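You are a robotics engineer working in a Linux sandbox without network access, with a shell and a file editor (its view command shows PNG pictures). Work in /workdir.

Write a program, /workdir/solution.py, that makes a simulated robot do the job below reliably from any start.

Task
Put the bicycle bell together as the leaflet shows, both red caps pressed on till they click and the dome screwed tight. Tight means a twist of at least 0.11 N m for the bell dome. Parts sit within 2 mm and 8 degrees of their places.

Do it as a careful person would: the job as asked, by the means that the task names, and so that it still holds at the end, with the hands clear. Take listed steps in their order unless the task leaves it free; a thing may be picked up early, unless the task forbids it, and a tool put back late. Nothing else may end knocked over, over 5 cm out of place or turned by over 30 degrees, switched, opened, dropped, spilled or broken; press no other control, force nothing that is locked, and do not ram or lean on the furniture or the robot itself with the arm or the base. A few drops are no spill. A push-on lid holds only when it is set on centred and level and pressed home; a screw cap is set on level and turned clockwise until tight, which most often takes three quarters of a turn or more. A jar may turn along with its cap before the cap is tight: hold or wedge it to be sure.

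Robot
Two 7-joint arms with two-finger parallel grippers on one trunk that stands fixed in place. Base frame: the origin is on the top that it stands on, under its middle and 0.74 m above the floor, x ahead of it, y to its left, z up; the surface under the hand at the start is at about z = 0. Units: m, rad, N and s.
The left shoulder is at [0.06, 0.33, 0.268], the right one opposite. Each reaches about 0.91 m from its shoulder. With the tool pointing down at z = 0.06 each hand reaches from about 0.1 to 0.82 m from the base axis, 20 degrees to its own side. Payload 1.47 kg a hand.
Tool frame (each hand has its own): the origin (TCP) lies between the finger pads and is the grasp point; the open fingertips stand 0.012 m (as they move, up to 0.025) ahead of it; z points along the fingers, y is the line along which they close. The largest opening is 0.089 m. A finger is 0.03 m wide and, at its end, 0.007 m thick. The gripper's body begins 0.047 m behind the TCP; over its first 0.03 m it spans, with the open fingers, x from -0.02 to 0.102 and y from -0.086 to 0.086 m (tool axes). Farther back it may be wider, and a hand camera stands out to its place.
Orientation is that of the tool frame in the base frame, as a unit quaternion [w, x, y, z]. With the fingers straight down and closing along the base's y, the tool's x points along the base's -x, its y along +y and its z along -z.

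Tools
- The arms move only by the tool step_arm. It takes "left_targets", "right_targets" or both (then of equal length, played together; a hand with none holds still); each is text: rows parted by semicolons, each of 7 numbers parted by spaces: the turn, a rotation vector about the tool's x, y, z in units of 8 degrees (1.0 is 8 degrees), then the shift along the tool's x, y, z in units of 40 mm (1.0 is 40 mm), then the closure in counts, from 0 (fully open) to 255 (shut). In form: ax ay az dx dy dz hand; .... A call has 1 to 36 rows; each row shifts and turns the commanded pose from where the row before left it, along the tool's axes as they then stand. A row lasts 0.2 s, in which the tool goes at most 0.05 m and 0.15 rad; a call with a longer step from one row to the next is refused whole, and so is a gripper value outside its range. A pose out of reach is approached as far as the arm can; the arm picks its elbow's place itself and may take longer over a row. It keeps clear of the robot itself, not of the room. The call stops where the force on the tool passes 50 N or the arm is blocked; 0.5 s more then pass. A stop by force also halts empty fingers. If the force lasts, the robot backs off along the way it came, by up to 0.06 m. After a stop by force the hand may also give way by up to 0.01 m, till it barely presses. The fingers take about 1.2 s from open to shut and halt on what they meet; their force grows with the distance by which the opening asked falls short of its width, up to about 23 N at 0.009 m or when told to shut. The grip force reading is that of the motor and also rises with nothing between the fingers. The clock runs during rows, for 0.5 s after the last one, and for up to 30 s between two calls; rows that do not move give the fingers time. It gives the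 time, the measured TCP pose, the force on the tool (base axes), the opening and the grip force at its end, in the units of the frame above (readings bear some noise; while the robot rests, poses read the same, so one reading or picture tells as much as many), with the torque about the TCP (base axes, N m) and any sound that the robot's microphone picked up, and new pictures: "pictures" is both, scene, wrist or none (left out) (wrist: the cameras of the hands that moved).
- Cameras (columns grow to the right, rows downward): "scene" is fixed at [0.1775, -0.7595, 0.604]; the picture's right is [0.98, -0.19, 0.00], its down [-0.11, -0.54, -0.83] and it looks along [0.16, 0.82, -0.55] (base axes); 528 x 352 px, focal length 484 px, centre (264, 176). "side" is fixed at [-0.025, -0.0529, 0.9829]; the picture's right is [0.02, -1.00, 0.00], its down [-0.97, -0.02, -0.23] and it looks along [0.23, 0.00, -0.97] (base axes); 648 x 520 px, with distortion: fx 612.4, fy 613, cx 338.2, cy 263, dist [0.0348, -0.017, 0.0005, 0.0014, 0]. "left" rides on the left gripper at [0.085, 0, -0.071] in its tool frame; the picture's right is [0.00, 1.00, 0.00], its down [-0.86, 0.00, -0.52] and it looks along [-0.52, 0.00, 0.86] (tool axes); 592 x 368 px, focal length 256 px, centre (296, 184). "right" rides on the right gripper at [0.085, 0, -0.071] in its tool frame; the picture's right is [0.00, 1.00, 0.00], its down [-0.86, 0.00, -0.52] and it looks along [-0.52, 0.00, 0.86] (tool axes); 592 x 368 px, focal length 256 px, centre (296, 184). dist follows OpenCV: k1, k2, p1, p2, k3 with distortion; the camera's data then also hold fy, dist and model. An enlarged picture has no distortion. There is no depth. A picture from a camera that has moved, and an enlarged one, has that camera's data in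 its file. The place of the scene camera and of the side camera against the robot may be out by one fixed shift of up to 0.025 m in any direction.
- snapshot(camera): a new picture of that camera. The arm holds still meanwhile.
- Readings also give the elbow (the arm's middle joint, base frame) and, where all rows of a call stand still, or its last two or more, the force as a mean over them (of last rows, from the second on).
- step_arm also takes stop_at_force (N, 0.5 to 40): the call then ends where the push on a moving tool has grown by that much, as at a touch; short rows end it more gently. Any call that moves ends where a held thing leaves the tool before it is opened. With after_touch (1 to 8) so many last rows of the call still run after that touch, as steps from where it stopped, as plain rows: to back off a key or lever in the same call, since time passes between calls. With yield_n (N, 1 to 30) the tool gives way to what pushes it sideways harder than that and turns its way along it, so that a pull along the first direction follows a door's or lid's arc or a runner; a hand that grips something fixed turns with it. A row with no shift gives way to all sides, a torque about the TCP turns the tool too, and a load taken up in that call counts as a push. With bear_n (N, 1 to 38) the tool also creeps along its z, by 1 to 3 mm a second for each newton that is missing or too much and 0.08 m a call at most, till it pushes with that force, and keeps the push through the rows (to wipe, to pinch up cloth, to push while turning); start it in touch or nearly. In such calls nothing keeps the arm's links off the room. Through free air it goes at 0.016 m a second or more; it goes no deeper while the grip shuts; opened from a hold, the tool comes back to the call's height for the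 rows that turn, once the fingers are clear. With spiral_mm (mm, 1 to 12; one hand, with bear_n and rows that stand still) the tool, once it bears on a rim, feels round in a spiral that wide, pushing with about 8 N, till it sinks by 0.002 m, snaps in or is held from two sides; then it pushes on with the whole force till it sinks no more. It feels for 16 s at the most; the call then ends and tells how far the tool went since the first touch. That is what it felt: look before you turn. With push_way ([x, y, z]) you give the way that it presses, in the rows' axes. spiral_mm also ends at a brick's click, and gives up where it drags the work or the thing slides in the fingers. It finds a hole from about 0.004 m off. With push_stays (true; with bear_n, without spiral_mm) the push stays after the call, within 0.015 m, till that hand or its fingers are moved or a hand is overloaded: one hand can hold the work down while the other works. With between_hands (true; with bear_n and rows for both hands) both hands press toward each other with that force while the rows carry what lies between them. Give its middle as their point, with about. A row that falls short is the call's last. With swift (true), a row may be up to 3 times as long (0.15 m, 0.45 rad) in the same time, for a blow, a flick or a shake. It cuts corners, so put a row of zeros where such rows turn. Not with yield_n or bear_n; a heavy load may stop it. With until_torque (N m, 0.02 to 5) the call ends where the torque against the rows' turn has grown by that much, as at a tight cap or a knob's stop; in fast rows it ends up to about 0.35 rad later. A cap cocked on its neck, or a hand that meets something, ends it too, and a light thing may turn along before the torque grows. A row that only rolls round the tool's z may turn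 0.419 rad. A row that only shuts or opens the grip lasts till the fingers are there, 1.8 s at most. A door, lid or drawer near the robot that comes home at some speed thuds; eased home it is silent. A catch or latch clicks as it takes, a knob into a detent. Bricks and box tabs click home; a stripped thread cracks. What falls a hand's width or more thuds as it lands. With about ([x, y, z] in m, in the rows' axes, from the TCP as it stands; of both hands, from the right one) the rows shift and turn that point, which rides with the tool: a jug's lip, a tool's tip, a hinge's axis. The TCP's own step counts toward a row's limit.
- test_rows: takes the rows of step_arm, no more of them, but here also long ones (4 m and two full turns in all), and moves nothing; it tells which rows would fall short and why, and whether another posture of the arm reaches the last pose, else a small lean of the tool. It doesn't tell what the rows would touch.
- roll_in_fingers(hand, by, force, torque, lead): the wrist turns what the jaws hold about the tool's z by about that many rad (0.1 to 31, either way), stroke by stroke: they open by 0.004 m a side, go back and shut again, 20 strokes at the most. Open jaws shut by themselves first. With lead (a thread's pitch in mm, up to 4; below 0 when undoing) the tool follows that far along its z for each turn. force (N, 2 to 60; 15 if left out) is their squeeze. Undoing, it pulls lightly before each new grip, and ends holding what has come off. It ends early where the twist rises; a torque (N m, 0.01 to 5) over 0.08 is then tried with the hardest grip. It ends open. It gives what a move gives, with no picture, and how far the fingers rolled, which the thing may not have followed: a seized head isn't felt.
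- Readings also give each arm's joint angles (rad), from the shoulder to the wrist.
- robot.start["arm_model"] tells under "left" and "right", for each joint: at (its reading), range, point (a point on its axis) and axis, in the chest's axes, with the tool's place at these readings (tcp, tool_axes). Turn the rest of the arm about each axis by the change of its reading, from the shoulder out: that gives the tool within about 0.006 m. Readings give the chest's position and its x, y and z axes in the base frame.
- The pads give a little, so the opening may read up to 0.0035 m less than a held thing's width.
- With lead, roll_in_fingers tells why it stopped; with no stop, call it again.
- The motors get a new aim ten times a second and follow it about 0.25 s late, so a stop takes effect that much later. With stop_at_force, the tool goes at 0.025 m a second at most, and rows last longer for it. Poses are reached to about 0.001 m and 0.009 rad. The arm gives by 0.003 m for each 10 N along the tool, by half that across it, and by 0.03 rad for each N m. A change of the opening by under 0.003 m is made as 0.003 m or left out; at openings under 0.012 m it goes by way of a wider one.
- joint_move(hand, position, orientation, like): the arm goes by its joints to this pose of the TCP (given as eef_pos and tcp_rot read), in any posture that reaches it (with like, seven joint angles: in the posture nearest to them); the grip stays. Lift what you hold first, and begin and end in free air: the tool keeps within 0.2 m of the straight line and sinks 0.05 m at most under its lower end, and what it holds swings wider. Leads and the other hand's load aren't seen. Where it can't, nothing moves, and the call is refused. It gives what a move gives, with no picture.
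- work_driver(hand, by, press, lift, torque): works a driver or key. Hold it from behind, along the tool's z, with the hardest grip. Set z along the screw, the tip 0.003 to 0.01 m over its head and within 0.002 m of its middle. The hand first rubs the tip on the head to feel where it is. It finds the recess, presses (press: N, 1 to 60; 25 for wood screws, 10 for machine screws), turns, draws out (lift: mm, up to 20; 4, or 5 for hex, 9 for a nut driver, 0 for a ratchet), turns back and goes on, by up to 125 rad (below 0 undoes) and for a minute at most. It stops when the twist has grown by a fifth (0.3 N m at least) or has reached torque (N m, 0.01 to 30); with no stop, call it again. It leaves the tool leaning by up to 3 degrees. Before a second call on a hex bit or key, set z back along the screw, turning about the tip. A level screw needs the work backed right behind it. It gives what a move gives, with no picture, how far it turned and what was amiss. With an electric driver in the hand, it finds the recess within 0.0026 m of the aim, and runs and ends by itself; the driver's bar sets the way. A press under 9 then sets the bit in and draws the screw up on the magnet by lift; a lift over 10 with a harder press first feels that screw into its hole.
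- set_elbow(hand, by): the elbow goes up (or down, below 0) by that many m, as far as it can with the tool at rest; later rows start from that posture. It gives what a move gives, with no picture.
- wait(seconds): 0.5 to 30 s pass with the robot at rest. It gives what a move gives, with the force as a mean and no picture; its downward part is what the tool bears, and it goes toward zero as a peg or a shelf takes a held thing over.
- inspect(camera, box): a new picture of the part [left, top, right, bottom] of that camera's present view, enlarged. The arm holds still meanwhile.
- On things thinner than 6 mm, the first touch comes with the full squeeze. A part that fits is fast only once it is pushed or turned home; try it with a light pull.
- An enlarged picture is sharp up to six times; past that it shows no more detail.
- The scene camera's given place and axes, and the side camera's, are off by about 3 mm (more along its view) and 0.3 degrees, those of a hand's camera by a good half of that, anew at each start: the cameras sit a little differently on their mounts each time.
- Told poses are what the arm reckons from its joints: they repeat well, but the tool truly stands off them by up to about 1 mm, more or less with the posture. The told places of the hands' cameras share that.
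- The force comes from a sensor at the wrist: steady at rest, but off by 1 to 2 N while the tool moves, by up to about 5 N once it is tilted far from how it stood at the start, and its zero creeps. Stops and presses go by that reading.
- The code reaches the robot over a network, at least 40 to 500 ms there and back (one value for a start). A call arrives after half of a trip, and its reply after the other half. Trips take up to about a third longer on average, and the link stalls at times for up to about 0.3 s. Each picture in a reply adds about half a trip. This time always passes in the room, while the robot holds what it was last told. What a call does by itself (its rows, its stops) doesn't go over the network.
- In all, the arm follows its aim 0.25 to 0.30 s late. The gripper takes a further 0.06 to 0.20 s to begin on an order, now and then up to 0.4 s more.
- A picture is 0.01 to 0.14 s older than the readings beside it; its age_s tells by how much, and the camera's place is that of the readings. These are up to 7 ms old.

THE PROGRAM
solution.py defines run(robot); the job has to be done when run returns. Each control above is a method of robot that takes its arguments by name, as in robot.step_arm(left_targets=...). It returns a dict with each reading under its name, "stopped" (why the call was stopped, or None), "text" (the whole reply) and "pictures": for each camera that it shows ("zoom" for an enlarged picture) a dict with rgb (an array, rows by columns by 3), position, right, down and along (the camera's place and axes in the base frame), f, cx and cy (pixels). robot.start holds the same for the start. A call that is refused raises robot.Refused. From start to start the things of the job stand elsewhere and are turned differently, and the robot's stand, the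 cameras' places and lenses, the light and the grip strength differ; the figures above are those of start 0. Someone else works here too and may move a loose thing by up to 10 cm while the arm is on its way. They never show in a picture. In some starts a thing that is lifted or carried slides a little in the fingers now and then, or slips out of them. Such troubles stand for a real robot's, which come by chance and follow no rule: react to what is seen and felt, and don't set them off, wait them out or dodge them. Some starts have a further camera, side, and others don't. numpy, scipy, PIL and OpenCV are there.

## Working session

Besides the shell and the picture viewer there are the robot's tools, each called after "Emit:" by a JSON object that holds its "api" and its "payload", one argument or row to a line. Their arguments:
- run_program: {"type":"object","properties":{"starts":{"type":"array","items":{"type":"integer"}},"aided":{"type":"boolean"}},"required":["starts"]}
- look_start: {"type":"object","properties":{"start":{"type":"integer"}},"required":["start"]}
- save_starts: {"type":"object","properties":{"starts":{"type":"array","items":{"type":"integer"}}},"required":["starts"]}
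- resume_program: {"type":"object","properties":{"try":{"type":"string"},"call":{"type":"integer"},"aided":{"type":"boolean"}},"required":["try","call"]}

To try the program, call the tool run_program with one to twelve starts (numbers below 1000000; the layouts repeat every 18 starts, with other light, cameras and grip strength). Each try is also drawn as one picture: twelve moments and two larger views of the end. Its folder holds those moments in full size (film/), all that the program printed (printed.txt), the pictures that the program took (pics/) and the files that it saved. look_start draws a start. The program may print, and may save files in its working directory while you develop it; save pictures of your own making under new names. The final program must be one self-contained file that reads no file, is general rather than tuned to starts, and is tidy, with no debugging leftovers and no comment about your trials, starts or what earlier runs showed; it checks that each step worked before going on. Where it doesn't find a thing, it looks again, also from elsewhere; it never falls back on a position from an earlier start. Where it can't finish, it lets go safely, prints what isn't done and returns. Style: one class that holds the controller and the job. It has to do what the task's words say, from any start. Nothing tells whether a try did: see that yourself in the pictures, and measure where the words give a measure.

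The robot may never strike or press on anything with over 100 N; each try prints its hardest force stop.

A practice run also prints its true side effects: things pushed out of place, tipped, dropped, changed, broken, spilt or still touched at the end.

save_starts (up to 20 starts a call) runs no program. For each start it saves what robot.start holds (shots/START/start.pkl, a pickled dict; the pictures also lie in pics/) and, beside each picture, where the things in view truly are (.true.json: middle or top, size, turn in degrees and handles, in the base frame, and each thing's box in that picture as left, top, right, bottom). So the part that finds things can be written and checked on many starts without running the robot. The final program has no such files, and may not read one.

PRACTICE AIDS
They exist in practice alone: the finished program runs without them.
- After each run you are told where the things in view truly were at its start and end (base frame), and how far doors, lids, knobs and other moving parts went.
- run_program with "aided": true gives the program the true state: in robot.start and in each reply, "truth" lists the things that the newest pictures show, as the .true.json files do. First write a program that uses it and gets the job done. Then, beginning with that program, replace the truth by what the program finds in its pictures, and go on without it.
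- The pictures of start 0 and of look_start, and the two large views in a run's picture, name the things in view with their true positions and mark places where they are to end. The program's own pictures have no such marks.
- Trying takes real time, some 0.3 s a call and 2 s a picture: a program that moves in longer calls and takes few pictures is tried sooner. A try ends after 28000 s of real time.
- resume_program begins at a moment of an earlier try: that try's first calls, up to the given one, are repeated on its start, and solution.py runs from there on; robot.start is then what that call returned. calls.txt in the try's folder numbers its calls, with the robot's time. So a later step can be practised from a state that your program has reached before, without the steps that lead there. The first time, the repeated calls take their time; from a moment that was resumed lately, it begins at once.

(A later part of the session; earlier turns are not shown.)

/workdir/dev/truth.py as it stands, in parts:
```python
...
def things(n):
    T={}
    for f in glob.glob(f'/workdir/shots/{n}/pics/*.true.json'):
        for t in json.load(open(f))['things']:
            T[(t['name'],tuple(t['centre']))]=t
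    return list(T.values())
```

```bash
cd /workdir; for s in 10 13; do echo "#### $s"; grep -v "refused\|FAIL $" runs/024_start$s/trace.txt | cut -c1-230 | sed -n 20,75p; done
```

```text
#### 10
   sight ring v[13] at [280.67 308.7   23.87] yaw -0.0 tilt 0.0 q 0.98 d [ 0.67 -0.86 -1.13 -0.02  0.    0.  ]
   sight rotor v[14] at [143.02 588.99  35.23] yaw 11.9 tilt 0.2 q 0.81 d [ 5.52 -8.57 -1.27 -0.02 -0.25 11.95]
   sight gear v[15] at [191.24 596.19  30.15] yaw 11.7 tilt 0.2 q 0.95 d [ 5.74 -8.88  0.65  0.19  0.1  11.74]
   sight lever v[16] at [ 159.44 -256.63   25.9 ] yaw 151.7 tilt 0.0 q 0.44 d [  3.94  -6.69  -1.1   -0.01   0.   151.66]
   sight lever v[17] at [ 228.74 -173.62   19.97] yaw 156.7 tilt 0.0 q 0.44 d [ 19.24 -16.69  -7.03   0.03  -0.   156.7 ]
   sight lever v[18] at [ 261.29 -200.82   25.13] yaw -22.1 tilt 0.1 q 0.40 d [  5.29  13.11  -1.87  -0.     0.09 -22.1 ]
32 move l [340. 200. 320.] -0 err [ 0.1 -0.1 -0.1] F [-0.  -0.1  0.2] Tz 0.00 w 0.0  
33 swing l [340.  318.5 320. ] -0 err [-0.4 -0.4 -0.3] F [0. 0. 0.] Tz 0.00 w 0.0 [  2 -51   1 145   0  74   2]  
   sight dome v[20] at [358.02 354.4    6.36] yaw -0.1 tilt 11.8 q 0.69 d [  0.02  -1.97   6.36 -11.75   0.24  -0.03]
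   sight lever v[21] at [-22.28 -97.07  27.84] yaw 135.5 tilt 0.1 q 0.35 d [ -2.28  -3.43   0.84  -0.04   0.05 135.46]
   sight lever v[22] at [229.46 185.71  27.62] yaw 15.7 tilt 0.0 q 0.32 d [-1.04 13.84  0.62 -0.03  0.01 15.66]
   sight lever v[23] at [251.61 613.29  24.72] yaw 1.8 tilt 0.1 q 0.83 d [ 6.11  3.42 -2.28 -0.06  0.    1.78]
== pick lever
   plans 5 0.2s [(3.9, 'l', 0, 0, 0), (3.9, 'l', 150, 0, 0), (5.8, 'l', 150, 0, 0)]
40 swing l [235.5 542.9 190. ] 92 err [-0.2 -0.4  0.2] F [ 0.3  0.  -0. ] Tz 0.00 w 0.0 [-50 -38  -1 156   0  62  41]  
42 move l [235.5 542.9 145.1] 92 err [-0.2 -0.1  0.4] F [ 0.2  0.2 -0. ] Tz 0.00 w 15.9  
45 move l [233.3 612.8  86.1] 92 err [0.  0.1 0.2] F [-0.   0.2 -0.1] Tz 0.00 w 15.9  
   cross_sight lever v[24, 25] at [252.33 612.39  26.4 ] yaw 2.0 tilt 0.2 q 0.73 d [ 0.69 -0.93  1.69 -0.07  0.13  0.23]
47 move l [234.  611.7  71.8] 92 err [-0.  -0.   0.2] F [ 0.  -0.   0.1] Tz 0.00 w 15.9  
49 move l [234.  611.7  51.8] 92 err [ 0.2  0.2 -0.1] F [-0.   0.3 -0.1] Tz 0.00 w 15.9  
51 move l [234.1 611.8  51.7] 92 err [ 0.2 -0.  -0.1] F [ 0.1  0.2 -0. ] Tz 0.00 w 4.3  
53 move l [234.  611.7  71.8] 92 err [-0.2 -0.2 -0. ] F [ 0.  -0.   0.4] Tz 0.00 w 4.3  
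   fit lever v[26] at [252.32 612.25  46.3 ] yaw 2.0 tilt 0.2 q 0.88 d [-0.09  0.31 -0.42  0.06  0.25  0.01]
56 move l [235.5 542.9 145.1] 92 err [-0.1  0.1  0.1] F [0.5 0.  0.2] Tz 0.00 w 4.3  
== place lever [   0.22   18.27   25.72 -127.03 -127.22   -0.03]
57 move l [235.5 542.9 190. ] 92 err [-0.5 -0.5  0.5] F [-0.   0.3 -0. ] Tz 0.00 w 4.3  
HITCH the hand cannot get to the bell
85 move l [573.1 214.8 563.5] 48 err [ 0.1 -0.  -0. ] F [ 0.2 -0.3  0. ] Tz -0.03 w 4.3  
88 swing l [236.6 541.6 190. ] 92 err [-0.3 -0.7  0.4] F [0.2 0.2 0.1] Tz 0.00 w 4.3 [-49 -38  -1 156  -1  61  42]  
90 move l [236.6 541.6 147.1] 92 err [-0.4 -0.5 -0.1] F [0.3 0.2 0.1] Tz 0.00 w 4.3  
93 move l [234.  611.6  88.1] 92 err [ 0.1 -0.7  0.4] F [0.2 0.4 0.2] Tz 0.00 w 4.3  
99 move l [234.  611.6  52.1] 92 err [ 0.2  0.1 -2.9] F [ 0.2  0.1 -0.5] Tz 0.00 w 4.3 [-51  -6  -8 157  -1  29  34] FAIL  stopped in row 24 (left hand): touch
101 move l [234.  611.5  55. ] 92 err [ 0.3  0.1 -0. ] F [ 0.2  0.1 -0.1] Tz 0.00 w 15.9  
103 move l [234.  611.5  86. ] 92 err [-0.7 -0.5 -0.1] F [0.4 0.5 0.2] Tz 0.00 w 15.9  
104 move l [234.  611.5 140. ] 92 err [-0.8 -0.2  0.2] F [ 0.5  0.2 -0. ] Tz 0.00 w 15.9  
106 move l [234.1 611.5 140. ] 92 err [-0.8 -0.1  0.4] F [0.2 0.  0.1] Tz 0.00 w 0.0  
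107 move l [234.1 611.5 190. ] 92 err [ 0.2 -0.2 -0. ] F [0.2 0.5 0.3] Tz 0.00 w 0.0  
109 swing l [340.  318.5 320. ] -0 err [ 0.5  0.6 -0.3] F [ 0.2 -0.4 -0.1] Tz -0.01 w 0.0 [  2 -51   1 145   0  74   2]  
   sight dome v[30] at [358.19 354.33   6.13] yaw -0.0 tilt 11.7 q 0.68 d [ -1.31  -1.94   6.13 -11.69   0.1   -0.01]
   sight cap v[31] at [239.74 252.12  25.02] yaw -0.0 tilt 0.0 q 0.91 d [ 0.24  0.86 -1.98 -0.01  0.01 -0.  ]
   sight cap v[32] at [296.75  48.89  28.32] yaw -0.0 tilt 0.0 q 0.21 d [ -1.25 -10.38   1.32  -0.02   0.04  -0.  ]
   sight cap v[33] at [277.05  47.98  27.19] yaw 0.0 tilt 0.1 q 0.28 d [ 1.55 14.22  0.19  0.01  0.06 -0.  ]
   sight cap v[34] at [305.92  37.52  25.29] yaw 0.0 tilt 0.0 q 0.35 d [ 7.92 11.25 -1.71 -0.   -0.03  0.  ]
   sight ring v[35] at [280.6  308.84  24.01] yaw 0.0 tilt 0.1 q 0.86 d [ 0.6   0.58 -0.99 -0.03 -0.05 -0.  ]
   sight ring v[36] at [286.03 257.13  24.27] yaw -0.0 tilt 0.1 q 0.90 d [ 0.03 -0.14 -0.73  0.01 -0.06 -0.  ]
   sight rotor v[37] at [142.78 589.23  35.17] yaw 11.9 tilt 0.2 q 0.80 d [ 5.28 -4.04 -1.33 -0.06 -0.24 11.86]
   sight gear v[38] at [191.22 596.96  30.42] yaw 11.8 tilt 0.2 q 0.92 d [ 5.72 -6.8   0.92  0.17  0.17 11.79]
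   sight lever v[39] at [-22.13 -97.28  27.77] yaw 135.2 tilt 0.1 q 0.34 d [ -2.13  -2.04   0.77  -0.08   0.07 135.23]
   sight lever v[40] at [229.94 185.7   27.56] yaw 16.2 tilt 0.0 q 0.36 d [-0.56 13.94  0.56 -0.01  0.   16.24]
   sight lever v[41] at [ 14.12 -28.94  23.88] yaw 133.7 tilt 0.0 q 0.44 d [ 10.12  -5.71  -3.12   0.    -0.02 133.67]
119 move l [340.  318.5 320. ] -0 err [ 0.2 -0.2  0.2] F [ 0.4 -0.3  0.2] Tz -0.01 w 0.0  
122 swing l [340.  558.5 320. ] 0 err [ 0.7  0.6 -0.5] F [ 0.2 -0.3  0.2] Tz -0.01 w 0.0 [-25 -32 -15 133   0  69 -39]  
   sight cap v[43] at [234.29 303.4   25.27] yaw 0.0 tilt 0.0 q 0.95 d [ 0.79  0.53 -1.73  0.03  0.    0.  ]
   sight lever v[44] at [236.45 154.27  24.86] yaw -88.7 tilt 0.2 q 0.41 d [  8.95 -21.1   -2.14  -0.27  -0.04 -88.67]
   sight lever v[45] at [240.6   88.54  21.17] yaw -82.8 tilt 0.1 q 0.38 d [ 16.1  -22.32  -5.83  -0.1   -0.08 -82.82]
   sight lever v[46] at [315.08 138.68  21.44] yaw 178.4 tilt 0.1 q 0.37 d [ 17.08  -8.19  -5.56  -0.23   0.   178.43]
#### 13
   sight ring v[11] at [270.43 359.04  23.92] yaw 0.0 tilt 0.0 q 0.93 d [ 0.93 -1.21 -1.08 -0.04 -0.01  0.  ]
   sight rotor v[12] at [189.26 623.72  35.71] yaw 19.0 tilt 0.2 q 0.81 d [ 2.26 -2.02 -0.79  0.08 -0.14 18.99]
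   sight gear v[13] at [235.85 636.01  30.81] yaw 0.7 tilt 0.3 q 0.97 d [  3.85 -12.23   1.31   0.25   0.1    0.71]
   sight lever v[14] at [ 143.43 -170.17   32.53] yaw 64.0 tilt 0.0 q 0.39 d [-16.57   5.08   5.53  -0.02   0.    63.97]
   sight lever v[15] at [222.54 -99.93  24.74] yaw 62.2 tilt 0.1 q 0.30 d [  8.54 -10.17  -2.26  -0.05   0.05  62.23]
   sight lever v[16] at [ 240.18 -139.84   32.04] yaw 70.8 tilt 0.1 q 0.39 d [-15.82  23.42   5.04   0.03   0.07  70.81]
31 move l [340. 200. 320.] -0 err [-0.4 -0.6 -0.2] F [ 0.6  0.7 -0.2] Tz 0.02 w 0.0  
32 swing l [340.  368.5 320. ] 0 err [-0.7 -0.2 -0.3] F [0.1 0.7 0.1] Tz 0.03 w 0.0 [ -6 -50  -2 145   0  73  -8]  
   sight lever v[18] at [ -21.73 -106.72   27.62] yaw 138.9 tilt 0.1 q 0.33 d [ -1.73 -24.86   0.62  -0.11   0.1  138.91]
   sight lever v[19] at [229.63 236.3   27.76] yaw 16.4 tilt 0.0 q 0.30 d [-0.87 13.66  0.76  0.01  0.01 16.39]
   sight lever v[20] at [294.94 659.55  26.01] yaw 8.4 tilt 0.1 q 0.83 d [-1.56  4.91 -0.99 -0.07 -0.12  8.43]
== pick lever
   plans 4 0.2s [(3.9, 'l', 0, 0, 0), (4.1, 'l', 150, 0, 0), (4.8, 'l', 0, 0, 0)]
39 swing l [338.8 646.  189.9] -82 err [-0.3 -0.1  0.8] F [ 0.1 -0.2  0.1] Tz 0.00 w 0.0 [ -44   -6   -5  131    0   56 -130]  
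40 move l [338.9 646.  146.3] -82 err [ 0. -0.  0.] F [ 0.2 -0.2 -0.3] Tz 0.01 w 16.1  
43 move l [276.7 656.9  87.3] -82 err [-0.1  0.2 -0.3] F [-0.2 -0.3 -0.3] Tz 0.00 w 16.1  
   cross_sight lever v[21, 22] at [294.13 658.76  26.78] yaw 8.1 tilt 0.3 q 0.81 d [-0.91 -0.67  0.77 -0.1  -0.13 -0.34]
45 move l [276.  656.2  72.1] -82 err [ 0.2  0.2 -0.2] F [ 0.5  0.2 -0.2] Tz -0.01 w 16.1  
47 move l [276.  656.2  52.1] -82 err [-0.3  0.2  0.3] F [ 0.1 -0.3 -0.2] Tz 0.00 w 16.1  
49 move l [276.  656.2  52.1] -82 err [-0.5  0.   0.1] F [ 0.3 -0.3 -0. ] Tz 0.00 w 4.4  
51 move l [276.  656.2  72.1] -82 err [-0.1  0.4 -0.4] F [ 0.2 -0.2  0.1] Tz 0.01 w 4.4  
   fit lever v[23] at [293.63 658.15  46.83] yaw 8.7 tilt 0.8 q 0.82 d [-0.24  0.29 -0.16 -0.38  0.67  0.68]
54 move l [338.9 646.  146.3] -82 err [ 0.2 -0.1  0.3] F [ 0.  -0.3 -0.4] Tz 0.01 w 4.4  
== place lever [   0.51  -18.13   25.13  126.02 -127.46   -0.03]
55 move l [338.8 646.  190. ] -82 err [ 0.3  0.4 -0.2] F [ 0.3 -0.1  0. ] Tz 0.01 w 4.4  
HITCH the lever has slipped out of the fingers
100 move l [358.6  -7.2 392.1] 11 err [-0.8 -1.7  4.8] F [-0.7 -0.5 -0.2] Tz 0.07 w 0.0  
102 swing l [340.  368.5 320. ] 0 err [ 0.1 -0.3  0.2] F [ 0.3  0.6 -0.4] Tz 0.03 w 0.0 [ -6 -50  -3 145   0  73  -8]  
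   sight dome v[25] at [129.23 456.25  -4.22] yaw -0.0 tilt 0.8 q 0.79 d [-2.27  2.01 -4.22  0.8  -0.23  0.  ]
   sight cap v[26] at [229.47 301.99  24.62] yaw -0.0 tilt 0.0 q 0.92 d [ 0.47  0.75 -2.38 -0.    0.01 -0.  ]
   sight cap v[27] at [296.41  96.44  27.85] yaw -0.0 tilt 0.1 q 0.25 d [ -1.59 -12.8    0.85  -0.04   0.04   0.  ]
   sight cap v[28] at [305.34  87.69  25.01] yaw 0.0 tilt 0.0 q 0.34 d [ 8.84 11.44 -1.99 -0.01 -0.03 -0.  ]
   sight cap v[29] at [276.54  98.05  26.87] yaw 0.0 tilt 0.0 q 0.30 d [ 2.54 11.31 -0.13  0.    0.05  0.  ]
   sight ring v[30] at [275.95 307.3   24.4 ] yaw -0.0 tilt 0.1 q 0.93 d [ 0.45  0.05 -0.6   0.01 -0.06 -0.  ]
   sight ring v[31] at [270.22 358.86  23.99] yaw 0.0 tilt 0.1 q 0.93 d [ 0.72  0.62 -1.01 -0.06 -0.03  0.  ]
   sight rotor v[32] at [188.53 624.09  34.94] yaw 18.9 tilt 0.2 q 0.75 d [ 3.03 -4.15 -1.56 -0.03 -0.22 18.85]
   sight gear v[33] at [235.56 636.99  30.82] yaw 0.6 tilt 0.3 q 0.95 d [ 5.06 -7.76  1.32  0.22  0.16  0.64]
   sight lever v[34] at [ -20.75 -106.11   28.38] yaw 138.9 tilt 0.1 q 0.35 d [ -3.75 -24.86   1.38  -0.11   0.14 138.85]
   sight lever v[35] at [205.07  23.02  27.83] yaw -162.5 tilt 0.1 q 0.48 d [  -7.43    6.78    0.83    0.2     0.06 -162.48]
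   sight lever v[36] at [ 14.39 -33.4   23.55] yaw 137.4 tilt 0.1 q 0.46 d [  8.89  -4.64  -3.45   0.03  -0.1  137.42]
111 move l [340.  368.5 320. ] 0 err [ 0.6 -0.2  0.1] F [ 0.6  0.3 -0.5] Tz 0.01 w 0.0  
112 swing l [340.  608.5 320. ] -0 err [ 0.3 -0.2  0.3] F [ 0.7  0.  -0.3] Tz -0.01 w 0.0 [-25 -25 -21 127   0  68 -44]  
   sight cap v[38] at [223.47 353.06  25.27] yaw -0.0 tilt 0.0 q 0.95 d [ 0.47  1.12 -1.73 -0.01  0.04 -0.  ]
   sight lever v[39] at [235.25 203.61  24.19] yaw -88.8 tilt 0.3 q 0.39 d [  9.25 -22.33  -2.81  -0.28  -0.05 -88.8 ]
   sight lever v[40] at [313.87 189.41  22.08] yaw 179.0 tilt 0.1 q 0.40 d [ 17.37  -6.53  -4.92   0.09   0.09 178.96]
   sight lever v[41] at [239.13 138.62  21.19] yaw -81.7 tilt 0.0 q 0.37 d [ 16.13 -24.32  -5.81  -0.04  -0.03 -81.71]
117 move l [340.  608.5 320. ] -0 err [0.5 0.  0.3] F [ 0.4 -0.2 -0.2] Tz -0.01 w 0.0  
118 swing l [340.  488.5 320. ] 0 err [ 0.4  0.  -0.2] F [-0.   0.3 -0.3] Tz 0.01 w 0.0 [-23 -40  -8 139   1  71 -30]  
   sight lever v[43] at [236.39 204.31  23.6 ] yaw -97.3 tilt 0.1 q 0.36 d [  8.89 -21.33  -3.4   -0.06  -0.05 -97.35]
   sight lever v[44] at [228.22  84.78  25.39] yaw -168.9 tilt 0.0 q 0.30 d [   2.22    3.14   -1.61    0.05    0.03 -168.92]
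   sight lever v[45] at [315.37 115.51  20.43] yaw -179.6 tilt 0.2 q 0.31 d [  18.87   -0.64   -6.57   -0.33   -0.02 -179.56]
123 move l [340.  488.5 320. ] 0 err [ 0.4  0.  -0.2] F [ 0.4  0.1 -0.2] Tz 0.00 w 0.0  
125 swing l [340.  218.5 320. ] -0 err [-0.1  0.5 -0.1] F [ 0.6  0.1 -0.2] Tz 0.00 w 0.0 [ 16 -45   7 142   0  72  21]  
   sight lever v[47] at [ 143.64 -179.81   32.56] yaw 61.6 tilt 0.0 q 0.37 d [-16.36   4.45   5.56  -0.02  -0.03  61.58]
   sight lever v[48] at [ 222.58 -102.08   23.88] yaw 63.0 tilt 0.2 q 0.32 d [ 8.58 -7.82 -3.12 -0.13 -0.09 63.  ]
   sight lever v[49] at [ 230.26 -160.43   34.88] yaw -109.2 tilt 0.1 q 0.38 d [ -24.24    2.83    7.88   -0.01    0.07 -109.17]
```

```bash
cd /workdir; for s in 3 4; do echo "#### $s"; grep -n "HITCH\|== \|plans\|SEATED\|HEARD\|heard" runs/024_start$s/trace.txt | cut -c1-200 | head -50; done
```

```text
#### 3
24:== pick lever
25:   plans 10 0.1s [(2.1, 'r', 0, 0, 0), (2.1, 'l', 0, 0, 0), (3.6, 'r', -150, 0, 0)]
40:HITCH the lever has slipped out of the fingers
63:== pick lever
64:   plans 9 0.1s [(1.8, 'r', 0, 0, 0), (1.8, 'l', 0, 0, 0), (3.1, 'r', -150, 0, 0)]
76:== place lever [   0.37   18.31   25.51 -127.07 -127.1    -0.03]
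97:SEATED lever [-0.65 -0.63  0.44  2.55 -3.36  0.15] 0.81
98:== pick gear
99:   plans 332 1.8s [(0.6, 'r', 0, 36, 0), (0.7, 'r', 0, 18, 0), (0.7, 'l', 0, 36, 0)]
114:== place gear [  7.24   0.02  20.94 105.59 145.37   0.65]
131:SEATED gear [ 0.11  0.62  0.8  -0.12 -0.26 -0.08] 0.74
132:== pick rotor
133:   plans 46 0.3s [(0.2, 'r', 0, 180, 0), (1.4, 'r', 0, 0, 0), (1.6, 'r', -150, 180, 0)]
146:== place rotor [  -0.18   -0.08   16.91 -125.21 -127.58   -1.76]
159:SEATED rotor [-0.22  0.79  0.58  0.47  0.28  0.23] 0.85
160:== pick ring
161:   plans 261 1.8s [(0.6, 'r', 0, 264, 0), (1.0, 'r', 0, 288, 0), (1.0, 'l', 0, 96, 0)]
173:== place ring [ -7.18  -0.    20.05 126.94 127.03   0.62]
188:SEATED ring [ 0.39  0.26 -0.88 -1.43 -0.2   0.  ] 0.96
189:== pick ring
190:   plans 246 3.0s [(0.5, 'l', 0, 48, 0), (0.6, 'l', 0, 72, 0), (0.7, 'l', 0, 96, 0)]
204:== place ring [  -7.34   -0.01   20.03 -127.13  127.      0.42]
218:SEATED ring [ 0.35 -0.47 -0.74 -0.25  0.25  0.  ] 0.91
219:== pick cap
220:   plans 230 2.7s [(2.2, 'r', 150, 192, 0), (2.3, 'r', 150, 216, 0), (2.4, 'r', 150, 240, 0)]
235:== place cap [  -7.64   -0.     19.42 -127.3  -127.15    0.23]
259:HITCH the hand cannot get to the bell
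281:== pick cap
282:   plans 230 2.8s [(2.2, 'r', 150, 192, 0), (2.3, 'r', 150, 216, 0), (2.4, 'r', 150, 168, 0)]
295:== place cap [ -7.44  -0.01  19.59 127.02 127.22  -0.34]
319:HITCH the hand cannot get to the bell
341:== pick cap
342:   plans 230 2.8s [(2.2, 'r', 150, 192, 0), (2.3, 'r', 150, 216, 0), (2.4, 'r', 150, 168, 0)]
355:== place cap [  -7.49    0.     19.38 -127.19 -127.23    0.44]
379:HITCH the hand cannot get to the bell
421:== pick cap
422:   plans 285 1.9s [(0.2, 'l', 0, 0, 0), (0.2, 'l', 0, 48, 0), (0.6, 'l', 0, 264, 0)]
433:== place cap [   6.46   -0.01   19.46  127.05 -126.87   -0.63]
452:630 move l [232.9 -34.1 101.5] -90 err [  3.5  -2.4 -11.5] F [ -3.8  -1.4 -20.6] Tz -0.01 w 10.0   heard: snap
457:SEATED cap [ 0.39  0.01 -0.22  0.03  0.87 -0.  ] 0.96
458:== pick cap
459:   plans 224 3.6s [(2.1, 'r', 150, 168, 0), (2.1, 'r', -150, 72, 0), (2.2, 'r', 150, 192, 0)]
467:HITCH the cap is no longer where it was
490:== pick cap
491:   plans 209 3.6s [(2.1, 'r', 150, 168, 0), (2.2, 'r', 150, 192, 0), (2.3, 'r', 150, 216, 0)]
498:HITCH the cap is no longer where it was
532:== pick cap
533:   plans 224 4.4s [(2.1, 'r', 150, 168, 0), (2.2, 'r', -150, 72, 0), (2.2, 'r', 150, 192, 0)]
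540:HITCH the cap is no longer where it was
549:== pick cap
#### 4
33:== pick lever
34:   plans 12 0.1s [(2.2, 'r', 0, 0, 0), (2.2, 'l', 0, 0, 0), (3.7, 'l', -150, 0, 0)]
52:== place lever [ -0.34  18.46  25.24 127.36 126.58  -0.33]
89:SEATED lever [-0.32 -0.66 -0.39  0.42 -2.03 -2.58] 0.85
90:== pick gear
91:   plans 311 1.7s [(0.7, 'r', 0, 54, 0), (1.0, 'l', 0, 54, 0), (1.1, 'r', 0, 72, 0)]
106:== place gear [  7.16  -0.01  21.   105.68 145.54  -0.4 ]
123:SEATED gear [-0.25  0.58  0.98 -0.38 -0.3   0.14] 0.74
124:== pick rotor
125:   plans 45 0.3s [(0.4, 'r', 0, 180, 0), (1.7, 'r', 0, 0, 0), (1.7, 'r', -150, 180, 0)]
138:== place rotor [   0.28   -0.13   17.78 -125.4  -127.58   -2.24]
163:SEATED rotor [ 0.06  0.6   0.46 -0.46  0.27  1.22] 0.87
164:== pick ring
165:   plans 213 1.9s [(2.1, 'r', 150, 240, 0), (2.5, 'r', 150, 216, 0), (2.8, 'r', 150, 264, 0)]
178:== place ring [  -7.19   -0.     20.46 -127.37 -127.08   -0.08]
202:HITCH the hand cannot get to the bell
229:== pick ring
230:   plans 276 1.5s [(2.2, 'r', -150, 264, 0), (2.4, 'r', -150, 288, 0), (2.4, 'r', 150, 264, 0)]
243:== place ring [   6.81   -0.     20.12  127.19 -127.36    0.24]
257:SEATED ring [-0.96 -0.4  -0.85 -1.63 -0.46 -0.  ] 0.89
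258:== pick ring
259:   plans 214 1.7s [(2.3, 'r', 150, 72, 0), (2.6, 'r', 150, 48, 0), (2.9, 'r', 150, 72, 0)]
274:== place ring [  7.07  -0.    20.18 127.13 127.25  -0.33]
298:HITCH the hand cannot get to the bell
324:== pick ring
325:   plans 215 1.9s [(2.6, 'r', 150, 72, 0), (2.9, 'r', 150, 48, 0), (3.2, 'r', 150, 72, 0)]
338:== place ring [  7.43   0.01  20.35 127.16 127.28  -0.46]
362:HITCH the hand cannot get to the bell
388:== pick ring
389:   plans 215 1.9s [(2.6, 'r', 150, 72, 0), (2.8, 'r', 150, 48, 0), (3.2, 'r', 150, 72, 0)]
402:== place ring [  6.96  -0.    20.13 126.97 127.34  -0.02]
426:HITCH the hand cannot get to the bell
452:== pick ring
453:   plans 215 2.3s [(2.6, 'r', 150, 72, 0), (2.8, 'r', 150, 48, 0), (3.2, 'r', 150, 48, 0)]
466:== place ring [  6.73  -0.    20.15 127.23 127.11  -0.01]
490:HITCH the hand cannot get to the bell
516:== pick ring
517:   plans 216 2.1s [(2.6, 'r', 150, 72, 0), (2.7, 'r', 150, 48, 0), (3.2, 'r', 150, 48, 0)]
530:== place ring [  7.22   0.    20.   127.09 127.21   0.42]
554:HITCH the hand cannot get to the bell
580:== pick ring
581:   plans 215 2.3s [(2.6, 'r', 150, 72, 0), (2.7, 'r', 150, 48, 0), (3.2, 'r', 150, 48, 0)]
594:== place ring [  6.73   0.    20.2  126.8  127.17   0.3 ]
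618:HITCH the hand cannot get to the bell
```

```bash
cd /workdir/dev; ls; cat k1.py off.py truth.py; grep -v "^   sight" ../runs/024_start10/trace.txt | cut -c1-230 | sed -n 20,50p
```

```text
clicks.py
dbg.py
e1.py
e2.py
e3.py
e4.py
e5.py
e6.py
e7.py
e8.py
geo.py
k1.py
kin.py
lev.py
lib.py
m_dome.py
m_fing.py
m_parts.py
m_stand.py
mk.sh
mk2.sh
off.py
sh2.py
sheet.py
show.py
show2.py
stand.pkl
stand2.pkl
t.py
t1.py
t2.py
t3.py
t4.py
t5.py
t6.py
t7.py
tri.py
truth.py
x1.py
x2.py
x3.py
x_roll.py
x_rows.py
from off import *
class R: pass
def bot(n):
    r=R(); r.start=pickle.load(open(f'/workdir/shots/{n}/start.pkl','rb')); return BellAssembly(r)
b=bot(0)
def show(h,A,wa,B,wb,say):
    arm=b.arms[h]; qa=joint_angles(arm,A,wa) if not isinstance(wa,list) else np.array(wa,float); qb=joint_angles(arm,B,wb)
    print(say,qa.round(),qb.round())
    A=arm_chain(arm,qa)[0]
    for t in np.linspace(0,1,7):
        T,pts,_=arm_chain(arm,qa+t*(qb-qa)); p=T[:3,3]; d=B[:3,3]-A[:3,3]; s=np.clip((p-A[:3,3])@d/(d@d),0,1)
        print('   ',p.round(),'dev',round(np.linalg.norm(p-A[:3,3]-s*d)),'tilt',round(180-tilt_of(T)),'elbow',pts[3].round(), 'cam',carry(T,(100,0,-70)).round())
if __name__=='__main__':
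    print(b.arms['right']['range'])
    show('right',hand_pose((250,-170.8,270),-6),150,hand_pose((234,-107,270),90),0,'refused')
    show('right',hand_pose((250,-170.8,270),-6),150,hand_pose((434,-107,370),90),0,'refused')
    show('left',hand_pose((250,452,270),67),150,hand_pose((172,513,270),43),0,'ok')
    show('left',hand_pose((250,-59,270),90),-150,hand_pose((244,-178,270),6),0,'ok')
    show('left',hand_pose((300,370,520),0),0,hand_pose((112,41,270),82),-150,'ok')
import sys,pickle,glob,importlib,numpy as np,cv2
src=''.join(open(f).read() for f in sorted(glob.glob('/workdir/src/[a-y]_*.py')))
exec(compile(src,'src','exec'))
from sheet import sheet
np.set_printoptions(precision=2,suppress=True,linewidth=170)
def mk(d):
    d=dict(d);d['soft']=cv2.GaussianBlur(np.sqrt(np.float32(d['rgb'])+4),(0,0),1)
    d.setdefault('screens',[(fingers(d['w'],.3),d['tool']@FINGER_AXES)]);return d
def logs(run,start='*'): return [(p.split('/')[-2],pickle.load(open(p,'rb'))) for p in sorted(glob.glob(f'/workdir/runs/{int(run):03d}_start{start}/log.pkl'))]
def tr(n): return pickle.load(open(f'/workdir/runs/{n}/truth.pkl','rb'))
def draw(v,shape,T,im=None,col=(0,255,0)):
    im=v['rgb'].copy() if im is None else im
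    for u in trace(v,shape,T)[1]: cv2.circle(im,tuple(int(round((c-.5)*16)) for c in u),12,col,-1,cv2.LINE_AA,4)
    return im
def vec(T): return np.r_[T[:3,3],turn_of(T)]
import json,glob,numpy as np
def things(n):
    T={}
    for f in glob.glob(f'/workdir/shots/{n}/pics/*.true.json'):
        for t in json.load(open(f))['things']:
            T[(t['name'],tuple(t['centre']))]=t
    return list(T.values())
17 move l [340. 200. 340.] -0 err [0.1 0.4 0.2] F [-0.2 -0.4  0.2] Tz -0.01 w 0.0  
18 swing l [340. 200. 320.] -0 err [ 0.  -0.  -0.1] F [-0.  -0.1 -0. ] Tz 0.00 w 0.0 [ 18 -44   8 141   1  71  24]  
32 move l [340. 200. 320.] -0 err [ 0.1 -0.1 -0.1] F [-0.  -0.1  0.2] Tz 0.00 w 0.0  
33 swing l [340.  318.5 320. ] -0 err [-0.4 -0.4 -0.3] F [0. 0. 0.] Tz 0.00 w 0.0 [  2 -51   1 145   0  74   2]  
== pick lever
   plans 5 0.2s [(3.9, 'l', 0, 0, 0), (3.9, 'l', 150, 0, 0), (5.8, 'l', 150, 0, 0)]
40 swing l [235.5 542.9 190. ] 92 err [-0.2 -0.4  0.2] F [ 0.3  0.  -0. ] Tz 0.00 w 0.0 [-50 -38  -1 156   0  62  41]  
42 move l [235.5 542.9 145.1] 92 err [-0.2 -0.1  0.4] F [ 0.2  0.2 -0. ] Tz 0.00 w 15.9  
45 move l [233.3 612.8  86.1] 92 err [0.  0.1 0.2] F [-0.   0.2 -0.1] Tz 0.00 w 15.9  
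   cross_sight lever v[24, 25] at [252.33 612.39  26.4 ] yaw 2.0 tilt 0.2 q 0.73 d [ 0.69 -0.93  1.69 -0.07  0.13  0.23]
47 move l [234.  611.7  71.8] 92 err [-0.  -0.   0.2] F [ 0.  -0.   0.1] Tz 0.00 w 15.9  
49 move l [234.  611.7  51.8] 92 err [ 0.2  0.2 -0.1] F [-0.   0.3 -0.1] Tz 0.00 w 15.9  
51 move l [234.1 611.8  51.7] 92 err [ 0.2 -0.  -0.1] F [ 0.1  0.2 -0. ] Tz 0.00 w 4.3  
53 move l [234.  611.7  71.8] 92 err [-0.2 -0.2 -0. ] F [ 0.  -0.   0.4] Tz 0.00 w 4.3  
   fit lever v[26] at [252.32 612.25  46.3 ] yaw 2.0 tilt 0.2 q 0.88 d [-0.09  0.31 -0.42  0.06  0.25  0.01]
56 move l [235.5 542.9 145.1] 92 err [-0.1  0.1  0.1] F [0.5 0.  0.2] Tz 0.00 w 4.3  
== place lever [   0.22   18.27   25.72 -127.03 -127.22   -0.03]
57 move l [235.5 542.9 190. ] 92 err [-0.5 -0.5  0.5] F [-0.   0.3 -0. ] Tz 0.00 w 4.3  
62 swing l [330. 250. 290.] 180 err [-147.5 -137.7 -222.7] F [ 0.3 -0.2  0.2] Tz 0.05 w 4.3 [ 46 -37 -20 133  51  26  29] FAIL 
   refused left [330. 250. 290.] 180 [107. -34. -61. 119. 150. -81.  56.] 4 it found no way there; nothing moved
67 swing l [330.  120.  289.9] 180 err [ -99.9 -165.3 -239.3] F [0.2 0.1 0.6] Tz 0.02 w 4.3 [ 72 -27 -26 123  52  24  48] FAIL 
   refused left [330. 120. 290.] 180 [146. -30. -81. 106. 150. -81.  71.] 4 it found no way there; nothing moved
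73 swing l [330. 380. 290.] -180 err [-194.2  -58.1 -221.9] F [ 0.1 -0.1  0.1] Tz 0.02 w 4.3 [ 19 -39 -19 134  51  26   2] FAIL 
   refused left [330. 380. 290.] -180 [ 78. -35. -59. 120. 150. -81.  30.] 4 it found no way there; nothing moved
78 swing l [400. 150. 290.] -180 err [-126.6 -130.4 -269.9] F [ 0.1 -0.2  0.3] Tz 0.02 w 4.3 [ 70 -22 -33 115  49  21  38] FAIL 
   refused left [400. 150. 290.] -180 [151. -30. -98.  95. 150. -82.  57.] 4 it found no way there; nothing moved
84 swing l [400.  300.  289.9] 180 err [-173.1  -85.1 -238.3] F [-0.   0.1  0.5] Tz 0.00 w 4.3 [ 40 -28 -26 123  51  23  16] FAIL 
   refused left [400. 300. 290.] 180 [113. -30. -81. 106. 150. -81.  38.] 4 it found no way there; nothing moved
   refused left [380.  30. 290.] -180 [-174.  -34. -117.   78.  150.  -85.   67.] 4 own
HITCH the hand cannot get to the bell
85 move l [573.1 214.8 563.5] 48 err [ 0.1 -0.  -0. ] F [ 0.2 -0.3  0. ] Tz -0.03 w 4.3  
```

```bash
cd /workdir/dev; cat > k2.py <<'EOF'
from k1 import *
from truth import things
for n in range(18):
    T=things(n)
    print(n,[(t['name'],np.round(np.array(t['centre'])*1000).astype(int).tolist(),t.get('turn_deg',t.get('turn'))) for t in T if 'leaf' not in t['name']])
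print(things(10)[0])
EOF
python3 k2.py | cut -c1-900
```

```text
0 [('thumb lever', [300, 122, 27], None), ('white gear', [239, 132, 25], None), ('yellow striker rotor', [192, 138, 29], None), ('brass striker ring', [200, -179, 24], None), ('brass striker ring', [195, -231, 24], None), ('red peg cap', [154, -175, 24], None), ('red peg cap', [149, -227, 24], None), ('bell dome', [102, -16, 15], None), ('rusty sprocket', [293, -372, 26], None), ('black sprocket', [217, -336, 26], None), ('red knurled ring', [293, -452, 26], None), ('gold sprocket', [217, -412, 26], None), ('sprocket board', [255, -412, 14], None), ('dome board', [214, -207, 13], None), ('gear board', [251, 130, 14], None)]
1 [('thumb lever', [272, 140, 27], None), ('white gear', [212, 123, 25], None), ('yellow striker rotor', [167, 109, 29], None), ('brass striker ring', [219, -181, 24], None), ('brass striker ring', [211, -232, 24], None), ('red peg cap', [174, -174, 24], None), ('red peg cap', [165, -225, 24], None), ('bell dome', [130, -27, 15], None), ('gear board', [224, 127, 14], None), ('rusty sprocket', [293, -372, 26], None), ('dome board', [231, -209, 13], None), ('black sprocket', [217, -336, 26], None), ('gold sprocket', [217, -412, 26], None), ('red knurled ring', [293, -452, 26], None), ('sprocket board', [255, -412, 14], None)]
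2 [('thumb lever', [232, 93, 27], None), ('white gear', [172, 104, 25], None), ('yellow striker rotor', [124, 111, 29], None), ('brass striker ring', [285, -182, 24], None), ('brass striker ring', [288, -234, 24], None), ('red peg cap', [239, -184, 24], None), ('red peg cap', [242, -236, 24], None), ('bell dome', [68, -106, 15], None), ('rusty sprocket', [293, -372, 26], None), ('black sprocket', [217, -336, 26], None), ('red knurled ring', [293, -452, 26], None), ('gold sprocket', [217, -412, 26], None), ('dome board', [302, -207, 13], None), ('gear board', [184, 102, 14], None), ('sprocket board', [255, -412, 14], None)]
3 [('thumb lever', [272, 92, 27], None), ('white gear', [217, 119, 25], None), ('yellow striker rotor', [173, 139, 29], None), ('brass striker ring', [254, -167, 24], None), ('brass striker ring', [260, -219, 24], None), ('red peg cap', [208, -173, 24], None), ('red peg cap', [215, -225, 24], None), ('bell dome', [105, -103, 15], None), ('dome board', [273, -191, 13], None), ('gear board', [228, 114, 14], None), ('rusty sprocket', [293, -372, 26], None), ('black sprocket', [217, -336, 26], None), ('gold sprocket', [217, -412, 26], None), ('red knurled ring', [293, -452, 26], None), ('sprocket board', [255, -412, 14], None)]
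4 [('thumb lever', [237, 82, 27], None), ('white gear', [176, 89, 25], None), ('yellow striker rotor', [128, 92, 29], None), ('brass striker ring', [163, -169, 24], None), ('brass striker ring', [161, -221, 24], None), ('red peg cap', [117, -168, 24], None), ('red peg cap', [115, -220, 24], None), ('bell dome', [254, -249, 22], None), ('rusty sprocket', [293, -372, 26], None), ('red knurled ring', [293, -452, 26], None), ('sprocket board', [255, -412, 14], None), ('gold sprocket', [217, -412, 26], None), ('black sprocket', [217, -336, 26], None), ('gear board', [188, 88, 14], None)]
5 [('thumb lever', [245, 79, 27], None), ('white gear', [185, 94, 25], None), ('yellow striker rotor', [138, 103, 29], None), ('brass striker ring', [224, -182, 24], None), ('brass striker ring', [223, -234, 24], None), ('red peg cap', [178, -181, 24], None), ('red peg cap', [177, -233, 24], None), ('bell dome', [350, 13, 15], None), ('rusty sprocket', [293, -372, 26], None), ('black sprocket', [217, -336, 26], None), ('dome board', [239, -209, 13], None), ('red knurled ring', [293, -452, 26], None), ('gold sprocket', [217, -412, 26], None), ('sprocket board', [255, -412, 14], None), ('gear board', [197, 91, 14], None)]
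6 [('thumb lever', [220, 178, 27], None), ('white gear', [162, 155, 25], None), ('yellow striker rotor', [118, 136, 29], None), ('brass striker ring', [212, -90, 24], None), ('brass striker ring', [207, -141, 24], None), ('red peg cap', [166, -85, 24], None), ('red peg cap', [162, -137, 24], None), ('bell dome', [327, 11, 15], None), ('rusty sprocket', [293, -272, 26], None), ('dome board', [226, -117, 13], None), ('black sprocket', [217, -236, 26], None), ('red knurled ring', [293, -352, 26], None), ('gold sprocket', [217, -312, 26], None), ('sprocket board', [255, -312, 14], None), ('gear board', [173, 160, 14], None)]
7 [('thumb lever', [291, 131, 27], None), ('white gear', [233, 111, 25], None), ('yellow striker rotor', [188, 94, 29], None), ('brass striker ring', [248, -193, 24], None), ('brass striker ring', [246, -245, 24], None), ('red peg cap', [202, -191, 24], None), ('red peg cap', [200, -243, 24], None), ('bell dome', [81, -164, 15], None), ('rusty sprocket', [293, -372, 26], None), ('gear board', [244, 116, 14], None), ('sprocket board', [255, -412, 14], None), ('gold sprocket', [217, -412, 26], None), ('black sprocket', [217, -336, 26], None), ('dome board', [263, -220, 13], None)]
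8 [('thumb lever', [272, 80, 27], None), ('white gear', [214, 98, 25], None), ('yellow striker rotor', [167, 111, 29], None), ('brass striker ring', [255, -161, 24], None), ('brass striker ring', [276, -209, 24], None), ('red peg cap', [213, -179, 24], None), ('red peg cap', [233, -227, 24], None), ('bell dome', [66, -88, 15], None), ('rusty sprocket', [293, -372, 26], None), ('dome board', [280, -179, 13], None), ('black sprocket', [217, -336, 26], None), ('red knurled ring', [293, -452, 26], None), ('gold sprocket', [217, -412, 26], None), ('sprocket board', [255, -412, 14], None), ('gear board', [225, 95, 14], None)]
9 [('thumb lever', [267, 194, 27], None), ('white gear', [210, 214, 25], None), ('yellow striker rotor', [164, 229, 29], None), ('brass striker ring', [224, -82, 24], None), ('brass striker ring', [228, -134, 24], None), ('red peg cap', [179, -85, 24], None), ('red peg cap', [182, -137, 24], None), ('bell dome', [308, 13, 15], None), ('gear board', [221, 211, 14], None), ('dome board', [242, -106, 13], None), ('rusty sprocket', [293, -272, 26], None), ('black sprocket', [217, -236, 26], None)]
10 [('thumb lever', [250, 610, 27], None), ('white gear', [190, 599, 25], None), ('yellow striker rotor', [143, 590, 29], None), ('brass striker ring', [280, 309, 24], None), ('brass striker ring', [286, 258, 24], None), ('red peg cap', [235, 304, 24], None), ('red peg cap', [240, 253, 24], None), ('bell dome', [358, 358, 21], None), ('red knurled ring', [293, 48, 26], None), ('rusty sprocket', [293, 128, 26], None), ('gold sprocket', [217, 88, 26], None), ('sprocket board', [255, 88, 14], None), ('black sprocket', [217, 164, 26], None), ('dome board', [299, 285, 13], None)]
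11 [('thumb lever', [287, 141, 27], None), ('white gear', [227, 125, 25], None), ('yellow striker rotor', [181, 112, 29], None), ('brass striker ring', [159, -148, 24], None), ('brass striker ring', [139, -196, 24], None), ('red peg cap', [117, -130, 24], None), ('red peg cap', [97, -178, 24], None), ('bell dome', [320, -125, 15], None), ('rusty sprocket', [293, -372, 26], None), ('black sprocket', [217, -336, 26], None), ('red knurled ring', [293, -452, 26], None), ('sprocket board', [255, -412, 14], None), ('gold sprocket', [217, -412, 26], None), ('dome board', [164, -178, 13], None), ('new silver sprocket', [217, -488, 26], None)]
12 [('thumb lever', [329, 104, 27], None), ('white gear', [267, 105, 25], None), ('yellow striker rotor', [219, 104, 29], None), ('brass striker ring', [151, -173, 24], None), ('brass striker ring', [154, -225, 24], None), ('red peg cap', [105, -175, 24], None), ('red peg cap', [108, -227, 24], None), ('bell dome', [320, -176, 15], None), ('rusty sprocket', [293, -372, 26], None), ('black sprocket', [217, -336, 26], None), ('red knurled ring', [293, -452, 26], None), ('gold sprocket', [217, -412, 26], None), ('sprocket board', [255, -412, 14], None), ('new silver sprocket', [217, -488, 26], None), ('dome board', [168, -198, 13], None)]
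13 [('thumb lever', [293, 657, 27], None), ('white gear', [234, 639, 25], None), ('yellow striker rotor', [188, 624, 29], None), ('brass striker ring', [270, 359, 24], None), ('brass striker ring', [276, 307, 24], None), ('red peg cap', [224, 354, 24], None), ('red peg cap', [230, 302, 24], None), ('bell dome', [130, 455, 15], None), ('red knurled ring', [293, 98, 26], None), ('rusty sprocket', [293, 178, 26], None), ('new silver sprocket', [217, 62, 26], None), ('sprocket board', [255, 138, 14], None), ('gold sprocket', [217, 138, 26], None), ('black sprocket', [217, 214, 26], None), ('gear board', [245, 643, 14], None)]
14 [('thumb lever', [238, 603, 27], None), ('white gear', [186, 636, 25], None), ('yellow striker rotor', [145, 660, 29], None), ('brass striker ring', [267, 331, 24], None), ('brass striker ring', [281, 281, 24], None), ('red peg cap', [223, 319, 24], None), ('red peg cap', [236, 269, 24], None), ('bell dome', [144, 460, 15], None), ('red knurled ring', [293, 48, 26], None), ('rusty sprocket', [293, 128, 26], None), ('new silver sprocket', [217, 12, 26], None), ('gold sprocket', [217, 88, 26], None), ('sprocket board', [255, 88, 14], None), ('black sprocket', [217, 164, 26], None), ('gear board', [196, 630, 14], None)]
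15 [('thumb lever', [284, 180, 27], None), ('white gear', [222, 177, 25], None), ('yellow striker rotor', [175, 172, 29], None), ('brass striker ring', [287, -102, 24], None), ('brass striker ring', [286, -154, 24], None), ('red peg cap', [241, -101, 24], None), ('red peg cap', [240, -153, 24], None), ('bell dome', [390, -21, 15], None), ('dome board', [302, -129, 13], None), ('rusty sprocket', [293, -272, 26], None), ('gear board', [234, 178, 14], None), ('black sprocket', [217, -236, 26], None), ('red knurled ring', [293, -352, 26], None), ('gold sprocket', [217, -312, 26], None), ('sprocket board', [255, -312, 14], None)]
16 [('thumb lever', [327, 109, 27], None), ('white gear', [266, 116, 25], None), ('yellow striker rotor', [219, 120, 29], None), ('brass striker ring', [176, -172, 24], None), ('brass striker ring', [163, -222, 24], None), ('red peg cap', [131, -160, 24], None), ('red peg cap', [118, -211, 24], None), ('bell dome', [329, 2, 15], None), ('gear board', [278, 115, 14], None), ('rusty sprocket', [293, -372, 26], None), ('black sprocket', [217, -336, 26], None), ('dome board', [185, -201, 13], None), ('gold sprocket', [217, -412, 26], None), ('red knurled ring', [293, -452, 26], None), ('sprocket board', [255, -412, 14], None)]
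17 [('thumb lever', [331, 186, 27], None), ('white gear', [270, 196, 25], None), ('yellow striker rotor', [222, 202, 29], None), ('brass striker ring', [271, -88, 24], None), ('brass striker ring', [266, -140, 24], None), ('red peg cap', [225, -83, 24], None), ('red peg cap', [220, -135, 24], None), ('bell dome', [103, 24, 15], None), ('gear board', [282, 194, 14], None), ('dome board', [284, -116, 13], None), ('rusty sprocket', [293, -272, 26], None), ('black sprocket', [217, -236, 26], None), ('red knurled ring', [293, -352, 26], None), ('gold sprocket', [217, -312, 26], None), ('sprocket board', [255, -312, 14], None)]
{'name': 'thumb lever', 'centre': [0.25, 0.61, 0.027], 'size': [0.027, 0.038, 0.014], 'yaw': -78.0, 'tilt': 0, 'foot_top_z': [0.02, 0.034], 'box': [435, 0, 448, 12]}
```

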